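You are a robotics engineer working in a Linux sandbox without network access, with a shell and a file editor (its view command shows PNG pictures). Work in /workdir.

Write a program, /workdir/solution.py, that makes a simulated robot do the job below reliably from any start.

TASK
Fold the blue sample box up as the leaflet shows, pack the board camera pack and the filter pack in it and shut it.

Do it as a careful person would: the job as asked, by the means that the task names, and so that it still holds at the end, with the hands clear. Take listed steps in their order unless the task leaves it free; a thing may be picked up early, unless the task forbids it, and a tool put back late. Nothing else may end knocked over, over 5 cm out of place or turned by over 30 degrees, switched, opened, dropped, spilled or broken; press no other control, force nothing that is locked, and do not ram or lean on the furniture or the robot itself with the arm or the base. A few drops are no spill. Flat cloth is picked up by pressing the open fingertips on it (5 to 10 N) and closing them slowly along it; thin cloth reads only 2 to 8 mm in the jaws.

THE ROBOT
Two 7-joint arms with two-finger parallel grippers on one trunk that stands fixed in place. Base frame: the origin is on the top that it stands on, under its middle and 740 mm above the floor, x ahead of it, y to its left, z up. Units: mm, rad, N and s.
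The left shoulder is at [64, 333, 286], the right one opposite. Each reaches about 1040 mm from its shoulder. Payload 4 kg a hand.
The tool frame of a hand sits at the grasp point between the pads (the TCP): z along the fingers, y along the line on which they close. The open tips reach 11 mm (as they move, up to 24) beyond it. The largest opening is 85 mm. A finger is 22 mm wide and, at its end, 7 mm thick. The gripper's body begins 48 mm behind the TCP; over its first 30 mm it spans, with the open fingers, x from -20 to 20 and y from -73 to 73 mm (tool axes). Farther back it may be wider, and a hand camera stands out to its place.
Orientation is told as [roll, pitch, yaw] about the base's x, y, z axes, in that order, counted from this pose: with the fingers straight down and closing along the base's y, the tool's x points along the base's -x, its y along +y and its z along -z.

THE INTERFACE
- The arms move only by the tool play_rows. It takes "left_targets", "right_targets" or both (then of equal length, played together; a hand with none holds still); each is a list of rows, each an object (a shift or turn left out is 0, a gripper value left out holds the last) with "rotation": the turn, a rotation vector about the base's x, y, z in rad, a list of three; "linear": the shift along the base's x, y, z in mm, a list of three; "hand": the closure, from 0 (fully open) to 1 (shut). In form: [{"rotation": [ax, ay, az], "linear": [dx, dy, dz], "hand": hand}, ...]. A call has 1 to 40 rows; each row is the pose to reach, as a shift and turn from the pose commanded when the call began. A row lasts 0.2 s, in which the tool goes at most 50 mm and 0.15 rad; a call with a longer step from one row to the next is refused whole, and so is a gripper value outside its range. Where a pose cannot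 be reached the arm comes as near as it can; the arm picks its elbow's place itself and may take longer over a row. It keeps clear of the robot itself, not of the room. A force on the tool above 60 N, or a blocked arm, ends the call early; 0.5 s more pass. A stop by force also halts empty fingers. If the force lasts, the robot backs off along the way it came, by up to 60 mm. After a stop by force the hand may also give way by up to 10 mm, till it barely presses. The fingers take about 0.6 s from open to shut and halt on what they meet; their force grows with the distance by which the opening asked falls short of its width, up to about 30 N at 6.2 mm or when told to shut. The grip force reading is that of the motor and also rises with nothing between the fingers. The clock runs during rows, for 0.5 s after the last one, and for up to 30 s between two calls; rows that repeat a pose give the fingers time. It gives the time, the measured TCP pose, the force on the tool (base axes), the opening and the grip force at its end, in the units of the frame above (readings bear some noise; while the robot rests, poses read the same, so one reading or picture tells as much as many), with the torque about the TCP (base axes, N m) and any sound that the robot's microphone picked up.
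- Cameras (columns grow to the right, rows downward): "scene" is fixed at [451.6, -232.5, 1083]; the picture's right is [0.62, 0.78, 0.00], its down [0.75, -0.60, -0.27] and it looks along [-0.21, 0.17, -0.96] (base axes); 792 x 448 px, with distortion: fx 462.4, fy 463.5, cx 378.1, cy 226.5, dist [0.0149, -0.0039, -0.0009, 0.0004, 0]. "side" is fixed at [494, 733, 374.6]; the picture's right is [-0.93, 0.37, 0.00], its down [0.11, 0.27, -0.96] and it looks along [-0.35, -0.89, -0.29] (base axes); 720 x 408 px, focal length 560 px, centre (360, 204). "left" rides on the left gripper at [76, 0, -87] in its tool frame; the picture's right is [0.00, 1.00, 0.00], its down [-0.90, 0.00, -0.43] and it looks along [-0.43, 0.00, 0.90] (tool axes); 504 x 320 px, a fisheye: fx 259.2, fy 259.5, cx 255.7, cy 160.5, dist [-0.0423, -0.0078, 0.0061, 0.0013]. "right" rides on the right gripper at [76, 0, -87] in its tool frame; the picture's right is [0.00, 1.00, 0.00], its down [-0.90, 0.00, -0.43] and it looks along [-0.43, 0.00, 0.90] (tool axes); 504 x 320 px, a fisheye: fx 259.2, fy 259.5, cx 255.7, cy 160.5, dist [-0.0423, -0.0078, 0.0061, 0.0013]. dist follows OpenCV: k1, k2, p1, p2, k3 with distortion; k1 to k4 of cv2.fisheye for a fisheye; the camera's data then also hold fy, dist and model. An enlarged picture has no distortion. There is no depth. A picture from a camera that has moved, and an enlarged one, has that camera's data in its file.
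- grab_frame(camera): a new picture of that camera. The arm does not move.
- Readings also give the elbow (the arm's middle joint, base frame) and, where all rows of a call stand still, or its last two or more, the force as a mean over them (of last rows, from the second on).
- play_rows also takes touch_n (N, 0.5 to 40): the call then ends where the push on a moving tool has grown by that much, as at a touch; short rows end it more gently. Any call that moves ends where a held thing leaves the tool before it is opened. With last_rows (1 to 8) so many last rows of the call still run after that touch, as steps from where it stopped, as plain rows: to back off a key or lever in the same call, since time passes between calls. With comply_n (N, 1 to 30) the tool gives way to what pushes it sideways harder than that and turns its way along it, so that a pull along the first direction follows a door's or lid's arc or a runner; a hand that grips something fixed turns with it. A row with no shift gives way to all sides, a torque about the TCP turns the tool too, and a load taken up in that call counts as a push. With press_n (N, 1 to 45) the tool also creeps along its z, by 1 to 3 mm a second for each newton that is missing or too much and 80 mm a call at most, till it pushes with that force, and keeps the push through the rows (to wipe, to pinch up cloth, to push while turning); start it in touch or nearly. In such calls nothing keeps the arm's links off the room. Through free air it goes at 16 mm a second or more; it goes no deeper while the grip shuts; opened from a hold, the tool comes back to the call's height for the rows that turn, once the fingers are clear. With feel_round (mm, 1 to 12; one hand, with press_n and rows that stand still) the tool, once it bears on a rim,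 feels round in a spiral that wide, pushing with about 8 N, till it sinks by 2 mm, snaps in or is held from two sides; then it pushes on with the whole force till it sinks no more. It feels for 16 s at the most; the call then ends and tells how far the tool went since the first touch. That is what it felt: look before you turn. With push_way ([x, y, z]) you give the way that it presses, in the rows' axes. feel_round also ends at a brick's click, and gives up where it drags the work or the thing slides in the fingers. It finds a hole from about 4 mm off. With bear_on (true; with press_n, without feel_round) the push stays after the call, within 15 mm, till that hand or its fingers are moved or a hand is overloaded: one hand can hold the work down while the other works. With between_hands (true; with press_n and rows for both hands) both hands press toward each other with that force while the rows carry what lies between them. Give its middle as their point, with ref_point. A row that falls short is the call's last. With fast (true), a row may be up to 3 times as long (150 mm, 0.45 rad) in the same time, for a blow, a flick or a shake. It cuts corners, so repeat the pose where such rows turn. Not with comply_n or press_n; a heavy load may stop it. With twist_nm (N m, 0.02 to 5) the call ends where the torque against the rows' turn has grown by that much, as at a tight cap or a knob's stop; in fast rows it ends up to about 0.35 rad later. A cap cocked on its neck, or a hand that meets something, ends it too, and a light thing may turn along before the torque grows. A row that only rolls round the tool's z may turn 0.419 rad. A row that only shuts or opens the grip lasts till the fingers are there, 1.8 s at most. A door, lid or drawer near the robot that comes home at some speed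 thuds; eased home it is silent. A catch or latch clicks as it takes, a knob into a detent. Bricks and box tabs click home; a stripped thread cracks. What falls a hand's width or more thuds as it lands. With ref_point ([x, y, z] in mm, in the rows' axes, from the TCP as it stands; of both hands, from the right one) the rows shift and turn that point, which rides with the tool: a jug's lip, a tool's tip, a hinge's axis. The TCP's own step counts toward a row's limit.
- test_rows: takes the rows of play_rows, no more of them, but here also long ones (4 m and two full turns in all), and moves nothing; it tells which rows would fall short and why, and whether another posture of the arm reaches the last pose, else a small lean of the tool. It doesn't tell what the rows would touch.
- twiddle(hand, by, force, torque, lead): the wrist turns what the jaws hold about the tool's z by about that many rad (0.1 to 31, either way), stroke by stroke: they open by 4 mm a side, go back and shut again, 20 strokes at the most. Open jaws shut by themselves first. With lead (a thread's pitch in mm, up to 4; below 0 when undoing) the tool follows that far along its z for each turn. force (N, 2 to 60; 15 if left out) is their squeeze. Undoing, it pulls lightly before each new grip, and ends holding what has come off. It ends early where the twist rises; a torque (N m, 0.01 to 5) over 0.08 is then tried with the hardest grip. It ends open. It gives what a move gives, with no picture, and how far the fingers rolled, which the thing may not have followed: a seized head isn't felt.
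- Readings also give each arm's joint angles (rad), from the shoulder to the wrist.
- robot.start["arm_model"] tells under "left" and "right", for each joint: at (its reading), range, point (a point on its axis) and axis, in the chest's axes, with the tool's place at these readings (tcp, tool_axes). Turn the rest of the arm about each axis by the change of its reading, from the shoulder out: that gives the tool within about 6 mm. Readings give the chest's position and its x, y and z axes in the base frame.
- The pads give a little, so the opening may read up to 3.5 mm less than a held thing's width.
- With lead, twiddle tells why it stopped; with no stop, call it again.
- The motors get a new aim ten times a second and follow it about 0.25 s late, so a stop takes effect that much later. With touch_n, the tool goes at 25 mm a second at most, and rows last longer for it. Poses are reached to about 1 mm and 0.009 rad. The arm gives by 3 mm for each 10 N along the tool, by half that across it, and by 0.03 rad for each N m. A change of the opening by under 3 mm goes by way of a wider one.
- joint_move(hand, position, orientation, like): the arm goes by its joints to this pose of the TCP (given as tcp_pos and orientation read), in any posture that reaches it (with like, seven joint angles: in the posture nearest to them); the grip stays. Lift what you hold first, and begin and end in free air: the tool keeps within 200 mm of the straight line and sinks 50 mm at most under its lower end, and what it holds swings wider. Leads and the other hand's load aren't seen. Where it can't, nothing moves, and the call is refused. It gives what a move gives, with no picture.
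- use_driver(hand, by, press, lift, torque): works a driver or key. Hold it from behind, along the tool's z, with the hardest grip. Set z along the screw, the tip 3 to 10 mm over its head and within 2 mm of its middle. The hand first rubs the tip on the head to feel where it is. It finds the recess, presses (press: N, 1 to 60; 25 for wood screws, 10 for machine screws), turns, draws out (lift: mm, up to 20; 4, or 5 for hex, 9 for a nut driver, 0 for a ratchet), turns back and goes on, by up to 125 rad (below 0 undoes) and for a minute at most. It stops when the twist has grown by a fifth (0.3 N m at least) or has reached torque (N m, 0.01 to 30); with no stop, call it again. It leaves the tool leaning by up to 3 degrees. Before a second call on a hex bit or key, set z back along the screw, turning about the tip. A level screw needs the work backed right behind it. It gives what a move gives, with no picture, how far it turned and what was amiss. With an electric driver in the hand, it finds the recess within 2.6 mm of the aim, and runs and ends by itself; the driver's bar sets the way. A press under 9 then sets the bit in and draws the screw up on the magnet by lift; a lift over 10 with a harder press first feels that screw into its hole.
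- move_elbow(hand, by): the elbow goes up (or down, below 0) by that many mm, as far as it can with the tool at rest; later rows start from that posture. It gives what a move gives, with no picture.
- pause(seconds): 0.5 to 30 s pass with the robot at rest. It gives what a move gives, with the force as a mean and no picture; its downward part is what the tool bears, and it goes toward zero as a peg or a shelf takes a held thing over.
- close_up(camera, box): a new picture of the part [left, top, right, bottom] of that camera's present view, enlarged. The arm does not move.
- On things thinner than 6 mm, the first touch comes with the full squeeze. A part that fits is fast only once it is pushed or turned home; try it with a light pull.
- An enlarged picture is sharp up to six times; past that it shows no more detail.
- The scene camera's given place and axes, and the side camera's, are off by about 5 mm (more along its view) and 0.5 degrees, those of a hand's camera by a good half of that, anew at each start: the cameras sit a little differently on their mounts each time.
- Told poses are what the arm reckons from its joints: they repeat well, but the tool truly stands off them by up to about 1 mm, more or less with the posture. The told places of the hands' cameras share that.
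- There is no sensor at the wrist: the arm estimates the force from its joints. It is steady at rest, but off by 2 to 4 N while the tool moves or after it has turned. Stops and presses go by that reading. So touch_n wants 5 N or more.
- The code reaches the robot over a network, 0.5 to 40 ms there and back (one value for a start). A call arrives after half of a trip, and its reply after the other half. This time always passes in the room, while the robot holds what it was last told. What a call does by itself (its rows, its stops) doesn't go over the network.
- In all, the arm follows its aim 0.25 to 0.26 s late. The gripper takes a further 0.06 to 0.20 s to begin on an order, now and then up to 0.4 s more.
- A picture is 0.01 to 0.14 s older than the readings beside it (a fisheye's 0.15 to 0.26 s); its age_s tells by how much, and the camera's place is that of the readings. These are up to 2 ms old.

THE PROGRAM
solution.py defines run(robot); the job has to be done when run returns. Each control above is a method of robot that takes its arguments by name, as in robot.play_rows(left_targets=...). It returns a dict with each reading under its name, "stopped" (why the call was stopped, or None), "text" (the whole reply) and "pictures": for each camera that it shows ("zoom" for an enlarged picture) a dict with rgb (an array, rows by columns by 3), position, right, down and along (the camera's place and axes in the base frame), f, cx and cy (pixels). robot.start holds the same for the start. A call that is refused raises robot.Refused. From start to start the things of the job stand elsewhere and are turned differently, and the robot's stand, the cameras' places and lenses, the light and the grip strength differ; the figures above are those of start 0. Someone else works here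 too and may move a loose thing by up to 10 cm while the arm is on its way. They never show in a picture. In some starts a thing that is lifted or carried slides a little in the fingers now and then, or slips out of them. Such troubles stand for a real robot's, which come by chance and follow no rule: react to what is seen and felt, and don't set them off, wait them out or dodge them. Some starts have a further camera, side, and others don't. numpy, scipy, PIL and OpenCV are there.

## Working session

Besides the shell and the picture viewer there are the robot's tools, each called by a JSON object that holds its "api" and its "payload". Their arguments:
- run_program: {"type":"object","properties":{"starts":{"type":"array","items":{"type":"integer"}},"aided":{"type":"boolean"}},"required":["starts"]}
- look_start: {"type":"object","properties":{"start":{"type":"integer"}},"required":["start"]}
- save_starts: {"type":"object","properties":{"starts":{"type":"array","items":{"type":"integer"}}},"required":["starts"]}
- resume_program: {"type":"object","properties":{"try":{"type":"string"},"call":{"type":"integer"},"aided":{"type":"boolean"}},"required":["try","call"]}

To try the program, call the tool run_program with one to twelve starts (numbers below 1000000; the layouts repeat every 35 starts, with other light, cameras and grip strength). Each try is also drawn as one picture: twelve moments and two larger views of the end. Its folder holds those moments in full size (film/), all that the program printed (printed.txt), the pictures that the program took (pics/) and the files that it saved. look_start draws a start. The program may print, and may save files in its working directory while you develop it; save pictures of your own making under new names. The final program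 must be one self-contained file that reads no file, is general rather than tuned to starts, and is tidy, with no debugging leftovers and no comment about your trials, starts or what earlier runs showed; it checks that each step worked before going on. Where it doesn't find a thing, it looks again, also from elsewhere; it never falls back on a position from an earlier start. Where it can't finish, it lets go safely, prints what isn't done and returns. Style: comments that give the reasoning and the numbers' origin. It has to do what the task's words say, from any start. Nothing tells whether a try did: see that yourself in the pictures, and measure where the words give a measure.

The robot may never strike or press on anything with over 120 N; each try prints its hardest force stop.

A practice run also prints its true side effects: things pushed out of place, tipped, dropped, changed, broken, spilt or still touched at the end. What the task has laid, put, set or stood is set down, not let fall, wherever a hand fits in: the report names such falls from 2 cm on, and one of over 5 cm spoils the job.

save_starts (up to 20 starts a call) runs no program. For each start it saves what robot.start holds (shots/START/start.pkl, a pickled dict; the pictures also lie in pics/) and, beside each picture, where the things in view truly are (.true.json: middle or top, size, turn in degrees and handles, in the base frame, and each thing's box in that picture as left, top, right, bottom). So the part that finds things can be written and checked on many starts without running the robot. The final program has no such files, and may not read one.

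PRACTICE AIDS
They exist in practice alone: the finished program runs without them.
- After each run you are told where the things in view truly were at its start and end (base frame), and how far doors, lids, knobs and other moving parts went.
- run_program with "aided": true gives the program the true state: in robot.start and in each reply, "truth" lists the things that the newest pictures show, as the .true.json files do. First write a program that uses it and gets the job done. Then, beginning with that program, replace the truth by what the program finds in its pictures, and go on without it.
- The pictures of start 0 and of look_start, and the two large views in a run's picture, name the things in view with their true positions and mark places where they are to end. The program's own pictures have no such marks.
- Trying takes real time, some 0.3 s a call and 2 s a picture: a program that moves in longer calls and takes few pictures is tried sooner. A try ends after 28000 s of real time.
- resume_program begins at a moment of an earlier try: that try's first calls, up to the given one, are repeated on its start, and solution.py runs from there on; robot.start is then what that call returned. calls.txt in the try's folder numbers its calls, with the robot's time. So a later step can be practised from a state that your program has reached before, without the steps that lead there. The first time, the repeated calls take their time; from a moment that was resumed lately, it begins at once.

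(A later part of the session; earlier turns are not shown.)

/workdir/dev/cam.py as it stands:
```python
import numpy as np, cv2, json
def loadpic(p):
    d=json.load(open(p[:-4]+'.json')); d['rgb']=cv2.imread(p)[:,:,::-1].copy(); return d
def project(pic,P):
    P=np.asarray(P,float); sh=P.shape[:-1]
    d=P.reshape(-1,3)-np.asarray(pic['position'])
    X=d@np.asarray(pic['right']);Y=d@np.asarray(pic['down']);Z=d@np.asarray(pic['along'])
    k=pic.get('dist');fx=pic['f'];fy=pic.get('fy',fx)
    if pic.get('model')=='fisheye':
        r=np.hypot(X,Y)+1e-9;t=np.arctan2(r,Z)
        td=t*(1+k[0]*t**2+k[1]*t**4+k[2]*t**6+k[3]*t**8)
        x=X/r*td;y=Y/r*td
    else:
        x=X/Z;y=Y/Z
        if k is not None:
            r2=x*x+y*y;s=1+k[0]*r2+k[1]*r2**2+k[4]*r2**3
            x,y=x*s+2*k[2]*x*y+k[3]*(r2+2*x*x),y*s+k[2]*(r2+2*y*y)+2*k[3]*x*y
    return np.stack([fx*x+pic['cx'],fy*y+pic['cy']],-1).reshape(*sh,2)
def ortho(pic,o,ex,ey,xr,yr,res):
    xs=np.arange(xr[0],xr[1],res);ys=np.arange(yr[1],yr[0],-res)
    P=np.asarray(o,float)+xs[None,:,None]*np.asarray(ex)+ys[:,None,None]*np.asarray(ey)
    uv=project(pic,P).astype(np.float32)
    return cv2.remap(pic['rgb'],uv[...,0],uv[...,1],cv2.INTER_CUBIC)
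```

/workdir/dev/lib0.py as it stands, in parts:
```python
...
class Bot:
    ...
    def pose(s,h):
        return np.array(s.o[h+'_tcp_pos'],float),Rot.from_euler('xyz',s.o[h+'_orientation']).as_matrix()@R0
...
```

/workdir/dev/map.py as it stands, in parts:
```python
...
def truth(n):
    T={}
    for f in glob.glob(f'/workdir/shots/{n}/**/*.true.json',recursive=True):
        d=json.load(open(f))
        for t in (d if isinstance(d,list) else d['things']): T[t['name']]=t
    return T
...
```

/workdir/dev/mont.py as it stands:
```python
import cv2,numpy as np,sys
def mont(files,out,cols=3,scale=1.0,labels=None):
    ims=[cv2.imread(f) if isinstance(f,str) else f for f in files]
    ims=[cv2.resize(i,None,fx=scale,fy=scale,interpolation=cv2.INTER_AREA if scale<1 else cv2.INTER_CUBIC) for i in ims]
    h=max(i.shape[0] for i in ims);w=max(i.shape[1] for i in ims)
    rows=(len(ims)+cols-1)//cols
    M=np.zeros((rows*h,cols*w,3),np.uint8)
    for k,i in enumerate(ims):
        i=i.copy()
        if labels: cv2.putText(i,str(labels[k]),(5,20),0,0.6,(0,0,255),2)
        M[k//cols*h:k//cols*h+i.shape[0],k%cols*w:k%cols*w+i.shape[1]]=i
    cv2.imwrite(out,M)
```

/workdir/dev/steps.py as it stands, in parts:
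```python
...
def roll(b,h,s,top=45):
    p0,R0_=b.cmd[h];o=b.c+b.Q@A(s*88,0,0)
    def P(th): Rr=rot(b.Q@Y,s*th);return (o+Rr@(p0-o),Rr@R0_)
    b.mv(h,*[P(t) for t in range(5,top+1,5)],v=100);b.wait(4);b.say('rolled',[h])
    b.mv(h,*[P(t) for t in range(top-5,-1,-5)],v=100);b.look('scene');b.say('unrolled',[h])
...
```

View /workdir/dev/a.png

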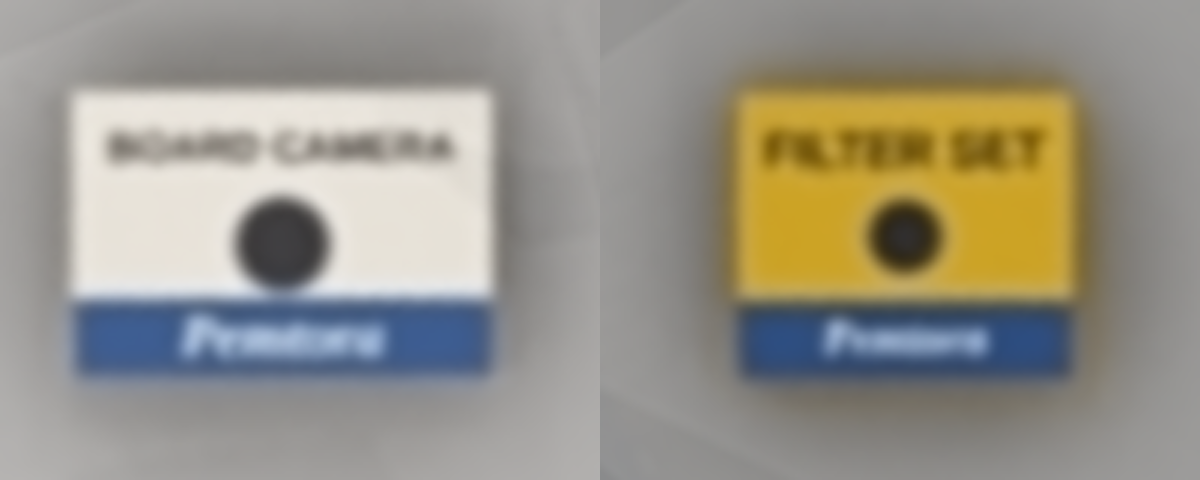

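```bash
mkdir -p /workdir/dev/src; cd /workdir/dev/src; cat > 1_geo.py <<'E'
"""Fold the blue sample box as its leaflet shows, pack the two packs and shut it.

Lengths are in mm, angles in degrees, forces in N.  Most moves are written in the
box frame: origin on the table under the middle of the box's floor, x along its
long side, y toward the lid, z up.  The box is folded with its lid toward the
robot, so the box's +x side (side = +1) is the left arm's and -x the right arm's.

Creased card springs back to about 0.6 of the angle at which it was held for a
few seconds, so whatever has to stand square by itself is first folded to 150.
"""
import time

import cv2
import numpy as np
from scipy.optimize import least_squares, minimize
from scipy.spatial.transform import Rotation

X, Y, Z = np.eye(3)
HAND = {1: "left", -1: "right"}


class Trouble(Exception):
    """A step did not come out as it should."""


# ------------------------------------------------------------------ geometry

def vec(*values):
    return np.array(values, float)


def unit(v):
    return np.asarray(v, float) / np.linalg.norm(v)


def sin(angle):
    return np.sin(np.radians(angle))


def cos(angle):
    return np.cos(np.radians(angle))


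def tan(angle):
    return np.tan(np.radians(angle))


def wrap(angle):
    return (angle + 180) % 360 - 180


def heading(v):
    return np.degrees(np.arctan2(v[1], v[0]))


def rot(axis, angle):
    return Rotation.from_rotvec(axis * np.radians(angle)).as_matrix()


def rotvec(matrix):
    return Rotation.from_matrix(matrix).as_rotvec()


class Place:
    """Where a thing stands on the table: its middle and its turn."""

    def __init__(self, x, y, yaw):
        self.middle = vec(x, y, 0)
        self.yaw = wrap(yaw)
        self.axes = rot(Z, yaw)

    def world(self, points):
        return np.asarray(points, float) @ self.axes.T + self.middle

    def local(self, points):
        return (np.asarray(points, float) - self.middle) @ self.axes

    def numbers(self):
        return vec(self.middle[0], self.middle[1], self.yaw)

    def near(self, other, distance, angle):
        return (np.linalg.norm(self.middle - other.middle) < distance
                and abs(wrap(self.yaw - other.yaw)) < angle)


# ----------------------------------------------------------------- the blank
# The die cut of this kind of box, measured on enlarged pictures.  The card is
# 3 thick and its creases lie in its middle plane.

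HALF_CARD = 1.5
HALF_LENGTH, HALF_DEPTH = 88, 54        # of the floor, to its creases
WALL = 61                               # front and back wall, crease to crease
LID = 104.5
RIM = 64                                # top of a rolled side wall
EAR_CREASE, WING_CREASE = 85, 77


def rectangle(x0, x1, y0, y1):
    return [(x0, y0), (x1, y0), (x1, y1), (x0, y1)]


def mirrored(half):
    return half + [(-x, y) for x, y in reversed(half)]


class Panel:
    """One panel of the blank, with points every 4 mm round its flat outline."""

    def __init__(self, parent, outline, crease, axis):
        self.parent, self.crease, self.axis = parent, vec(*crease, HALF_CARD), axis
        corners = np.array(outline, float)
        turning = np.sign(cv2.contourArea(corners.astype(np.float32), True))
        points, normals = [], []
        for a, b in zip(corners, np.roll(corners, -1, 0)):
            count = max(1, round(np.linalg.norm(b - a) / 4))
            along = unit(b - a)
            for k in range(count):
                points.append([*(a + (b - a) * (k + .5) / count), HALF_CARD])
                normals.append(turning * vec(along[1], -along[0], 0))
        self.points, self.normals = np.array(points), np.array(normals)


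def die_cut():
    ear = [(85, 56.5), (130, 56.5), (134.5, 61), (134.5, 97), (109, 111.5), (85, 113)]
    wing = [(77, 117.5), (100, 127), (109, 135), (115, 143), (128.5, 160), (128.5, 194),
            (77, 212.5)]
    inner = [(156, 51), (214.3, 48.3), (214.3, 38), (217.5, 36), (217.5, 20), (214.3, 18)]
    inner += [(x, -y) for x, y in reversed(inner)]
    front = mirrored([(85.5, -54), (85.5, -115), (10.5, -115), (7.4, -107.6), (3, -105)])
    tuck = mirrored([(72.5, 219.5), (72.5, 256), (67, 269), (54.5, 274)])
    panels = {"floor": Panel(None, rectangle(-88, 88, -54, 54), (0, 0), X),
              "front": Panel("floor", front, (0, -54), -X),
              "back": Panel("floor", rectangle(-85.5, 85.5, 54, 115), (0, 54), X),
              "lid": Panel("back", rectangle(-78.5, 78.5, 115, 219.5), (0, 115), X),
              "tuck": Panel("lid", tuck, (0, 219.5), X)}
    for side in (1, -1):
        for name, parent, outline, crease in (
                ("front ear", "front", [(x, -y) for x, y in ear], EAR_CREASE),
                ("back ear", "back", ear, EAR_CREASE),
                ("wing", "lid", wing, WING_CREASE),
                ("outer", "floor", rectangle(88, 149.5, -55.3, 55.3), 88),
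                ("rim", ("outer", side), rectangle(149.5, 156, -51, 51), 149.5),
                ("inner", ("rim", side), inner, 156)):
            panels[name, side] = Panel(parent, [(side * x, y) for x, y in outline],
                                       (side * crease, 0), -side * Y)
    return panels


PANELS = die_cut()
OUTLINE = np.vstack([panel.points[::3] for panel in PANELS.values()])


def panel_frame(name, folds):
    """Turn and shift that take a panel from the flat blank to its folded place."""
    panel = PANELS[name]
    if panel.parent is None:
        return np.eye(3), np.zeros(3)
    turn, shift = panel_frame(panel.parent, folds)
    own = rot(panel.axis, folds.get(name, 0))
    return turn @ own, turn @ (panel.crease - own @ panel.crease) + shift


def is_steady(name, folds):
    """Whether a panel's place is certain: it lies flat or is locked at 90."""
    if name is None:
        return True
    return folds.get(name, 0) in (0, 90) and is_steady(PANELS[name].parent, folds)


class Pack:
    """A pack and the print on its top: title, dark dot, blue stripe with a logo."""

    WIDTH = 48

    def __init__(self, name, length, height, ground, dot_y, dot_radius):
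        self.name, self.length, self.height = name, length, height
        self.place = None
        x, y = np.meshgrid(np.arange(.25, length, .5) - length / 2, np.arange(-23.75, 24, .5))
        top = np.ones(x.shape + (3,), np.float32) * np.float32(ground)
        top[(abs(y - 14.7) < 2.7) & (abs(x) < .41 * length)] *= .65
        top[np.hypot(x, y - dot_y) < dot_radius] = (55, 55, 55)
        top[y < -11] = (55, 85, 135)
        top[(abs(y + 17.5) < 3.5) & (abs(x) < .24 * length)] = (135, 160, 195)
        inside = np.s_[3:-2:3, 3:-2:3]
        self.points = np.c_[x[inside].ravel(), y[inside].ravel()]
        self.colours = cv2.GaussianBlur(top, (0, 0), 3)[inside].reshape(-1, 3)
        self.yellow = ground[0] > 2 * ground[2]


def the_packs():
    return [Pack("board camera pack", 70, 19, (231, 226, 216), -2, 8),
            Pack("filter pack", 56, 18, (204, 163, 37), 0, 6.3)]

E
cat > 2_see.py <<'E'

# -------------------------------------------------------------------- seeing

def sample(image, pixels):
    """The image's values at these pixels; NaN outside of it."""
    flat = np.float32(pixels).reshape(-1, 2)
    padded = np.zeros((-(-len(flat) // 1024) * 1024, 2), np.float32)
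    padded[:len(flat)] = flat
    values = cv2.remap(image, padded.reshape(-1, 1024, 2), None, cv2.INTER_LINEAR,
                       borderValue=(np.nan,) * 4)
    values = values.reshape(-1, *image.shape[2:])[:len(flat)]
    return values.reshape(pixels.shape[:-1] + image.shape[2:])


class View:
    """One picture.  mount is the camera's error on its mount: shift, then turn (rad)."""

    def __init__(self, camera, picture, mount):
        self.camera, self.data, self.mount = camera, picture, mount
        self.position = np.array(picture["position"], float)
        self.axes = np.array([picture[k] for k in ("right", "down", "along")], float).T
        # Table, floor and arms are grey, so the picture's median gives the colour cast.
        rgb = np.float32(picture["rgb"])
        lit = rgb[rgb.sum(2) > 150]
        cast = np.median(lit / lit.mean(1, keepdims=True), 0) if len(lit) else np.ones(3)
        self.rgb = rgb / np.float32(cast)
        soft = cv2.GaussianBlur(self.rgb, (0, 0), .7)
        self.bright = soft.mean(2)
        self.blue = soft[..., 2] - soft[..., 0]
        # (blue - red) / brightness is about 1 on the card, lit or shaded, and 0 on grey.
        self.card = np.clip((self.blue / (self.bright + 10) - .2) / .4, 0, 1)

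    def project(self, points, mount=None):
        mount = self.mount if mount is None else mount
        axes = self.axes @ Rotation.from_rotvec(mount[3:]).as_matrix()
        x, y, z = np.moveaxis((points - self.position - self.axes @ mount[:3]) @ axes, -1, 0)
        k = self.data.get("dist")
        if self.data.get("model") == "fisheye":
            r = np.hypot(x, y) + 1e-9
            t = np.minimum(np.arctan2(r, z), 1.4)
            scale = t * np.polyval([*k[::-1], 1], t * t) / r
            x, y = x * scale, y * scale
        else:
            x, y = (np.clip(v / np.maximum(z, 1), -2, 2) for v in (x, y))
            if k is not None:
                r2 = x * x + y * y
                scale = 1 + r2 * (k[0] + r2 * (k[1] + r2 * k[4]))
                x, y = (x * scale + 2 * k[2] * x * y + k[3] * (r2 + 2 * x * x),
                        y * scale + 2 * k[3] * x * y + k[2] * (r2 + 2 * y * y))
        f = self.data["f"]
        return np.stack([f * x + self.data["cx"], self.data.get("fy", f) * y + self.data["cy"]], -1)


def silhouette(view, place, folds):
    """Points and outward normals (box frame) where steady blue card meets the table."""
    eye = place.local(view.position)
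    cover = np.zeros((1200, 1600), np.uint8)
    margin = 300                        # so that card outside of the picture is covered too
    points, normals = [], []
    for name, panel in PANELS.items():
        turn, shift = panel_frame(name, folds)
        face = panel.points @ turn.T + shift
        face += turn[:, 2] * HALF_CARD * np.sign((eye - face[0]) @ turn[:, 2])
        cv2.fillPoly(cover, [np.int32(np.round(view.project(place.world(face)) + margin))], 1)
        if is_steady(name, folds) and abs(unit(eye - face.mean(0)) @ turn[:, 2]) > .2:
            points.append(face)
            normals.append(panel.normals @ turn.T)
    points, normals = np.vstack(points), np.vstack(normals)
    pixels, ways, scale = edge_in_picture(view, place, points, normals)
    reach = np.maximum(scale[:, None] * vec(4, 8), vec(2.5, 4))
    beyond = pixels[:, None] + ways[:, None] * reach[..., None] + margin
    free = sample(np.float32(cover), beyond).sum(1) < .1
    return points[free], normals[free]


def edge_in_picture(view, place, points, normals):
    """Pixels of edge points, their normals in the picture, and pixels for each mm."""
    pixels = view.project(place.world(points))
    out = view.project(place.world(points + normals)) - pixels
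    scale = np.linalg.norm(out, axis=1) + 1e-9
    return pixels, out / scale[:, None], scale


def search_box(views, folds, guess, span, turn_span):
    """Coarse search: the place at which the silhouette has card inside and none outside."""
    step = 10 if span > 60 else 5
    shifts = np.arange(-span, span + 1, step)
    grid = np.stack(np.meshgrid(shifts, shifts, [0]), -1).reshape(-1, 1, 3)
    outlines = []
    for view in views:
        points, normals = silhouette(view, guess, folds)
        every = max(1, len(points) // 90)
        outlines.append((points[::every], normals[::every]))
    best = (-np.inf, guess)
    for turn in np.arange(-turn_span, turn_span + .1, step / 2):
        place = Place(*guess.middle[:2], guess.yaw + turn)
        score = np.zeros(len(grid))
        for view, (points, normals) in zip(views, outlines):
            inside, outside = (
                sample(view.card, view.project(place.world(points + way * normals) + grid))
                for way in (-step, step))
            score += np.nansum(inside - outside, 1)
        k = score.argmax()
        if score[k] > best[0]:
            best = (score[k], Place(*(place.middle + grid[k, 0])[:2], place.yaw))
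    return best[1]


def find_edges(view, place, folds, reach):
    """Where, within reach of each silhouette point, the picture steps from card to table."""
    points, normals = silhouette(view, place, folds)
    pixels, ways, scale = edge_in_picture(view, place, points, normals)
    steps = np.arange(-24, 24.1, .5)
    lines = pixels[:, None] + ways[:, None] * steps[:, None]
    blue, card, bright = (sample(image, lines) for image in (view.blue, view.card, view.bright))
    found = []
    for k in range(len(points)):
        drop = np.nan_to_num(blue[k, :-4] - blue[k, 4:])
        drop[abs(steps[2:-2]) > np.clip(reach * scale[k], 1.5, 19)] = 0
        i = drop.argmax() + 2
        if not 7 <= i < len(steps) - 7:
            continue
        # The black fingers hide card too: beyond a true edge lies something lighter.
        if card[k, i - 6] > .6 and card[k, i + 6] < .35 and bright[k, i + 6] > .7 * bright[k, i - 6]:
            profile = blue[k, i - 6:i + 7]
            share = (profile - profile[-1]) / (profile[0] - profile[-1] + 1e-6)
            found.append((k, steps[i - 6] + .5 * (np.clip(share, 0, 1).sum() - .5)))
    keep = np.array([k for k, _ in found], int)
    seen = pixels[keep] + ways[keep] * np.array([offset for _, offset in found])[:, None]
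    return points[keep], normals[keep], seen, ways[keep]


def fit_box(views, folds, place, calibrate=False):
    """Refine the box's place on its edges.  Returns it, how well they fix it, and the mounts.

    With calibrate, the cameras' mounts are fitted too, held by their stated
    tolerances (3 mm and 0.3 degrees on a hand, 5 mm and 0.5 degrees when fixed).
    """
    cameras = sorted({view.camera for view in views}) if calibrate else []
    spread = np.concatenate([vec(3, 3, 3, .005, .005, .005) * (1.7 if name == "scene" else 1)
                             for name in cameras] + [[]])
    values = np.concatenate([place.numbers(), np.zeros(len(spread))])

    def mounts(values):
        return dict(zip(cameras, (values[3:] * spread).reshape(-1, 6)))

    def misses(values, edges):
        place, fitted = Place(*values[:3]), mounts(values)
        return [((view.project(place.world(points), fitted.get(view.camera)) - seen) * ways).sum(1)
                for view, (points, _, seen, ways) in zip(views, edges)]

    for reach, tolerance in ((12, 2), (6, 1), (3, .6)):
        edges = [find_edges(view, Place(*values[:3]), folds, reach) for view in views]
        if sum(len(edge[0]) for edge in edges) < 12:
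            return place, 0, {}
        start = values[:3].copy()
        values = least_squares(
            lambda v: np.concatenate(misses(v, edges) + [v[3:], (v[:3] - start) / 30]),
            values, loss="cauchy", f_scale=tolerance).x
        for view in views:
            view.mount = mounts(values).get(view.camera, view.mount)
    # Firmness: the number of edge points that hold the place in its least held direction.
    held = np.zeros((3, 3))
    for (points, normals, _, _), miss in zip(edges, misses(values, edges)):
        rows = np.c_[normals[:, :2], np.cross(points, normals)[:, 2] / 100][abs(miss) < 1]
        held += rows.T @ rows
    return Place(*values[:3]), np.linalg.eigvalsh(held)[0], mounts(values)


def print_match(view, pack, z, poses):
    """Correlation of the pack's print with the picture, for rows of (x, y, yaw)."""
    c, s = cos(poses[:, 2:]), sin(poses[:, 2:])
    x, y = pack.points.T
    points = np.stack([poses[:, :1] + c * x - s * y, poses[:, 1:2] + s * x + c * y,
                       np.full((len(poses), len(x)), float(z))], -1)
    seen = sample(view.rgb, view.project(points))
    yellow = seen[..., 0].mean(1) > 1.35 * seen[..., 2].mean(1)
    seen, model = seen - seen.mean(1, keepdims=True), pack.colours - pack.colours.mean(0)
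    match = (seen * model).sum((1, 2)) / np.sqrt(((seen ** 2).sum((1, 2)) + 1) * (model ** 2).sum())
    return np.where(yellow == pack.yellow, np.nan_to_num(match), 0)


def find_pack(view, pack, z, xs, ys):
    """The pack with its top at height z within these ranges, and how well its print matches."""
    step = 1.5
    x, y = np.meshgrid(np.arange(*xs, step), np.arange(*ys, step))
    plane = sample(view.bright, view.project(np.stack([x, y, np.full(x.shape, float(z))], -1)))
    plane = np.nan_to_num(plane)
    # Every dark spot of about the dot's size is tried in all turns.
    spot = cv2.GaussianBlur(plane, (0, 0), 7) - cv2.GaussianBlur(plane, (0, 0), 2.5)
    peaks = np.flatnonzero((spot == cv2.dilate(spot, np.ones((7, 7)))) & (spot > 4) & (plane > 0))
    peaks = peaks[np.argsort(-spot.flat[peaks])[:150]]
    if not len(peaks):
        return None, 0
    poses = np.array([(x.flat[k], y.flat[k], yaw) for k in peaks for yaw in range(0, 360, 15)])
    best = (None, 0)
    for k in np.argsort(-print_match(view, pack, z, poses))[:3]:
        fit = minimize(lambda pose: -print_match(view, pack, z, pose[None])[0], poses[k],
                       method="Nelder-Mead",
                       options={"initial_simplex": poses[k] + np.r_[[[0, 0, 0]], np.diag([2, 2, 6])],
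                                "xatol": .1, "fatol": 1e-4})
        if -fit.fun > best[1]:
            best = (Place(*fit.x), -fit.fun)
    return best

E
cd ..; cat > tv.py <<'E'
import sys,time
for f in('1_geo','2_see'): exec(open(f'src/{f}.py').read())
from cam import loadpic
from map import truth
np.set_printoptions(precision=1,suppress=True)
for n in range(0,35):
    T=truth(n);V=[View(c,loadpic(f'/workdir/shots/{n}/pics/000_{c}.png'),np.zeros(6)) for c in('scene','left','right')]
    t=time.time();p=search_box(V[:1],{},Place(170,0,0),250,180);t1=time.time()-t
    q,f,_=fit_box(V[:1],{},p);b=T['blue sample box'];tr=vec(*b['centre'][:2],b['yaw'])
    s=f'{n} {p.numbers()-tr} {q.numbers()-tr} f{f:.0f} t{t1:.1f},{time.time()-t-t1:.1f}'
    t=time.time()
    for pk in the_packs():
        tt=T[pk.name]
        for v in V:
            pl,m=find_pack(v,pk,pk.height,(-120,450),(-750,750))
            e=np.linalg.norm(pl.middle[:2]-tt['centre'][:2]) if pl else 999
            s+=f' {m:.2f}'+(f'[{e:.0f},{wrap(pl.yaw-tt["yaw"]):.0f}]' if e<25 else 'x')
        s+=' |'
    print(s,f'{time.time()-t:.1f}')
E
python3 tv.py
```

```text
0 [ 1. -3. -1.] [-1.9  1.7 -0.3] f84 t3.6,0.0 0.98[3,-0] 0.98[4,-0] 0.70x | 0.00x 0.00x 0.00x | 2.9
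1 [ 4. -1. -2.] [ 6.9 -0.3 -0. ] f74 t2.3,0.0 0.98[7,-0] 0.70x 0.97[3,0] | 0.88[6,-0] 0.94[3,-0] 0.43x | 3.6
2 [-1.  5.  0.] [-0.9  3.  -0.3] f56 t2.3,0.1 0.96[2,-0] 0.97[2,0] 0.70x | 0.90[4,0] 0.00x 0.00x | 3.1
3 [-5.  8.  2.] [-0.1  3.3  0.2] f92 t2.5,0.1 0.98[6,1] 0.76x 0.69x | 0.00x 0.00x 0.00x | 2.5
4 [-4. 11. -1.] [-1.7  6.2  0.2] f101 t2.4,0.1 0.96[9,0] 0.73x 0.71x | 0.93[5,-0] 0.00x 0.91[7,-1] | 2.8
5 [ 3. -7. -1.] [  0.3 -10.   -0.7] f117 t2.5,0.1 0.97[10,-1] 0.70x 0.59x | 0.90[11,-1] 0.00x 0.00x | 2.6
6 [-2.  9.  2.] [-3.  5.  1.] f126 t2.5,0.1 0.97[4,1] 0.77x 0.68x | 0.94[9,1] 0.00x 0.00x | 2.9
7 [-5. 13. -2.] [-2.6 16.5  0. ] f122 t2.5,0.0 0.98[16,0] 0.66x 0.98[3,0] | 0.95[20,0] 0.00x 0.00x | 2.7
8 [-3. -9. -2.] [ 0.9 -7.9  0.3] f106 t2.2,0.1 0.98[9,-0] 0.71x 0.65x | 0.95[7,-0] 0.00x 0.00x | 2.6
9 [ 4. -5. -3.] [ 4.2  0.2 -1. ] f70 t2.2,0.0 0.98[1,-0] 0.96[1,0] 0.69x | 0.73[8,-1] 0.95[1,-1] 0.00x | 3.0
10 [-1.  5.  1.] [-6.5  4.9 -0.1] f63 t2.5,0.0 0.97[9,-0] 0.70x 0.98[2,-0] | 0.00x 0.00x 0.00x | 2.7
11 [-9. -1.  1.] [-4.4 -1.3  0.1] f114 t2.2,0.1 0.96[3,0] 0.68x 0.62x | 0.92[6,1] 0.00x 0.00x | 2.3
12 [-5. -3.  2.] [-7.4 -6.2 -0.3] f108 t2.3,0.0 0.96[11,-0] 0.68x 0.72x | 0.92[9,-0] 0.00x 0.00x | 2.5
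13 [ -4. -10.   0.] [-3.2 -9.5  0. ] f114 t2.2,0.0 0.98[14,0] 0.75x 0.97[9,0] | 0.94[9,-0] 0.48x 0.00x | 2.8
14 [ -6. -19.  -2.] [ -8.5 -12.6  -0. ] f80 t2.1,0.0 0.98[17,-1] 0.68x 0.71x | 0.92[14,-0] 0.00x 0.00x | 2.4
15 [-5.  1.  2.] [-0.4 -3.4 -0.2] f90 t2.4,0.0 0.98[3,-0] 0.77x 0.96[6,-0] | 0.94[5,-0] 0.00x 0.00x | 3.0
16 [ 0. -5.  0.] [-2.1 -6.9  0.8] f124 t2.3,0.1 0.96[9,0] 0.68x 0.70x | 0.92[8,-0] 0.00x 0.00x | 2.7
17 [-9.  5.  0.] [-5.   4.  -0.1] f117 t2.3,0.1 0.98[7,0] 0.70x 0.58x | 0.93[5,0] 0.00x 0.00x | 2.9
18 [ 2. 14.  1.] [ 2.  12.6 -0.2] f120 t2.4,0.1 0.97[12,0] 0.60x 0.70x | 0.91[15,-1] 0.00x 0.92[5,-1] | 2.8
19 [4. 4. 2.] [ 1.1  5.6 -0.6] f99 t2.3,0.1 0.97[7,-0] 0.68x 0.65x | 0.94[6,-1] 0.00x 0.00x | 2.5
20 [ 6.  7. -1.] [ 1.8  5.4 -0.1] f66 t2.3,0.1 0.96[10,0] 0.70x 0.69x | 0.93[3,1] 0.00x 0.00x | 2.7
21 [-6. -6.  0.] [ -2.4 -10.1  -0.5] f101 t2.6,0.1 0.98[13,-1] 0.66x 0.72x | 0.93[7,-1] 0.00x 0.00x | 2.5
22 [ 4. -5.  0.] [ 2.9 -3.3  0.7] f117 t2.3,0.1 0.97[7,0] 0.67x 0.72x | 0.92[1,1] 0.00x 0.00x | 2.6
23 [  3. -16.   3.] [ 3.7 -8.   0.8] f73 t2.6,0.0 0.96[6,1] 0.62x 0.68x | 0.91[10,0] 0.00x 0.00x | 2.4
24 [ 5. -2. -1.] [ 1.2 -2.5  0.7] f117 t2.7,0.1 0.97[4,1] 0.68x 0.72x | 0.92[3,1] 0.00x 0.00x | 3.1
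25 [-3. -9.  2.] [-6.6 -5.6 -0. ] f117 t2.3,0.0 0.97[7,0] 0.67x 0.98[3,-0] | 0.92[9,-0] 0.00x 0.00x | 2.5
26 [-4. -3.  2.] [-0.5  1.7  0.1] f84 t2.4,0.0 0.97[2,0] 0.64x 0.71x | 0.93[2,-0] 0.00x 0.00x | 2.5
27 [-1.  0.  1.] [ 1.5 -0.1  0.3] f103 t2.3,0.1 0.97[2,0] 0.96[9,1] 0.69x | 0.92[3,-0] 0.00x 0.00x | 2.9
28 [-3.  3.  1.] [-4.7  5.2 -0.1] f74 t2.4,0.1 0.85[7,0] 0.69x 0.70x | 0.71[10,1] 0.00x 0.00x | 2.5
29 [-6.  7. -2.] [-8.3 13.5 -0.5] f125 t2.2,0.0 0.96[17,-1] 0.72x 0.70x | 0.93[15,-2] 0.00x 0.94[2,-1] | 2.8
30 [-2.  3.  2.] [-4.2 -2.6  0.3] f62 t2.3,0.1 0.97[3,1] 0.69x 0.70x | 0.94[9,1] 0.00x 0.00x | 2.5
31 [ -1. -11.   2.] [ -7.4 -11.   -0.1] f63 t2.3,0.1 0.73x 0.98[4,0] 0.72x | 0.62[14,2] 0.00x 0.00x | 3.6
32 [-1.  0.  1.] [-0.9 -2.5 -0.3] f114 t2.4,0.1 0.97[5,0] 0.67x 0.65x | 0.92[3,0] 0.00x 0.00x | 2.2
33 [  5. -14.   2.] [  4.9 -11.1   0. ] f97 t2.3,0.0 0.71x 0.70x 0.97[1,-0] | 0.92[13,-1] 0.00x 0.42x | 2.8
34 [ 3.  2. -2.] [-0.3  0.4 -0.2] f64 t2.2,0.0 0.96[5,0] 0.68x 0.70x | 0.91[3,0] 0.00x 0.45[24,-89] | 2.8
```

```bash
cd /workdir/dev; grep -h '>>' ../runs/*/printed.txt | sed -E 's/[0-9.]+/N/g' | cut -c1-200 | sort | uniq -c | sort -rn | head -24; python3 -c "
from mont import *
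mont([f'/workdir/shots/{n}/pics/000_{c}.png' for n,c in ((1,'scene'),(7,'scene'),(25,'scene'),(9,'scene'))],'a.png',2,.9,[1,7,25,9])
import json
for n in range(35): print(n,[round(x) for x in json.load(open(f'/workdir/shots/{n}/pics/000_side.json'))['position']],end='; ')
"
```

```text
     45    >> stops so far: N, the hardest at N N
      6    >> stops so far: N, the hardest at N N | stopped in row N (left hand): the force on the tool changed by as much as was asked; the commanded pose now lies on the row's line, as far along as the tool
      6    >> stopped in row N (right hand): the held thing left the tool; the commanded pose is now the measured one
      6    >> stopped in row N (left hand): the force on the tool changed by as much as was asked; the commanded pose now lies on the row's line, as far along as the tool got
      4    >> right hand out of reach, approached as far as the arm can: row N (row N: joint N, N at its end (N is at the shoulder); short by N mm and N rad)
      4    >> right hand out of reach, approached as far as the arm can: row N (row N: joint N at its end (N is at the shoulder); short by N mm and N rad)
      3    >> stopped in row N (left hand): the force on the tool passed its limit at N N (the readings are from after the stop) (hand on the other arm); the commanded pose is now the measured one
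      3    >> left hand out of reach, approached as far as the arm can: row N (row N: the arm would meet the other arm; short by N mm and N rad)
      2    >> stopped in row N (right hand): the force on the tool passed its limit at N N (the readings are from after the stop); the commanded pose is now the measured one
      2    >> right hand out of reach, approached as far as the arm can: row N (row N: the arm would meet the robot's body; short by N mm and N rad)
      2    >> heard: click, click
      1    >> stops so far: N, the hardest at N N | stopped in row N (left hand): the force on the tool passed its limit at N N (the readings are from after the stop); the commanded pose is now the measured o
      1    >> stopped in row N (left hand): the force on the tool passed its limit at N N (the readings are from after the stop); the commanded pose is now the measured one
0 [494, 733, 375]; 1 [530, 556, 345]; 2 [-764, -674, 370]; 3 [1016, 768, 637]; 4 [613, 816, 313]; 5 [1010, 900, 420]; 6 [626, 730, 374]; 7 [786, 535, 391]; 8 [610, -666, 447]; 9 [1062, 700, 472]; 10 [502, 706, 317]; 11 [713, -765, 418]; 12 [668, 697, 342]; 13 [770, 518, 451]; 14 [865, 657, 360]; 15 [897, 270, 336]; 16 [625, 731, 418]; 17 [779, 591, 385]; 18 [1056, -722, 567]; 19 [642, -670, 363]; 20 [704, 631, 402]; 21 [524, 680, 400]; 22 [635, 628, 478]; 23 [-366, 519, 300]; 24 [832, 866, 559]; 25 [549, 557, 383]; 26 [-418, 556, 336]; 27 [717, 604, 328]; 28 [478, 698, 456]; 29 [861, -409, 554]; 30 [507, 550, 529]; 31 [-615, -778, 590]; 32 [787, 552, 382]; 33 [-265, 1406, 569]; 34 [838, -445, 354]; 
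```

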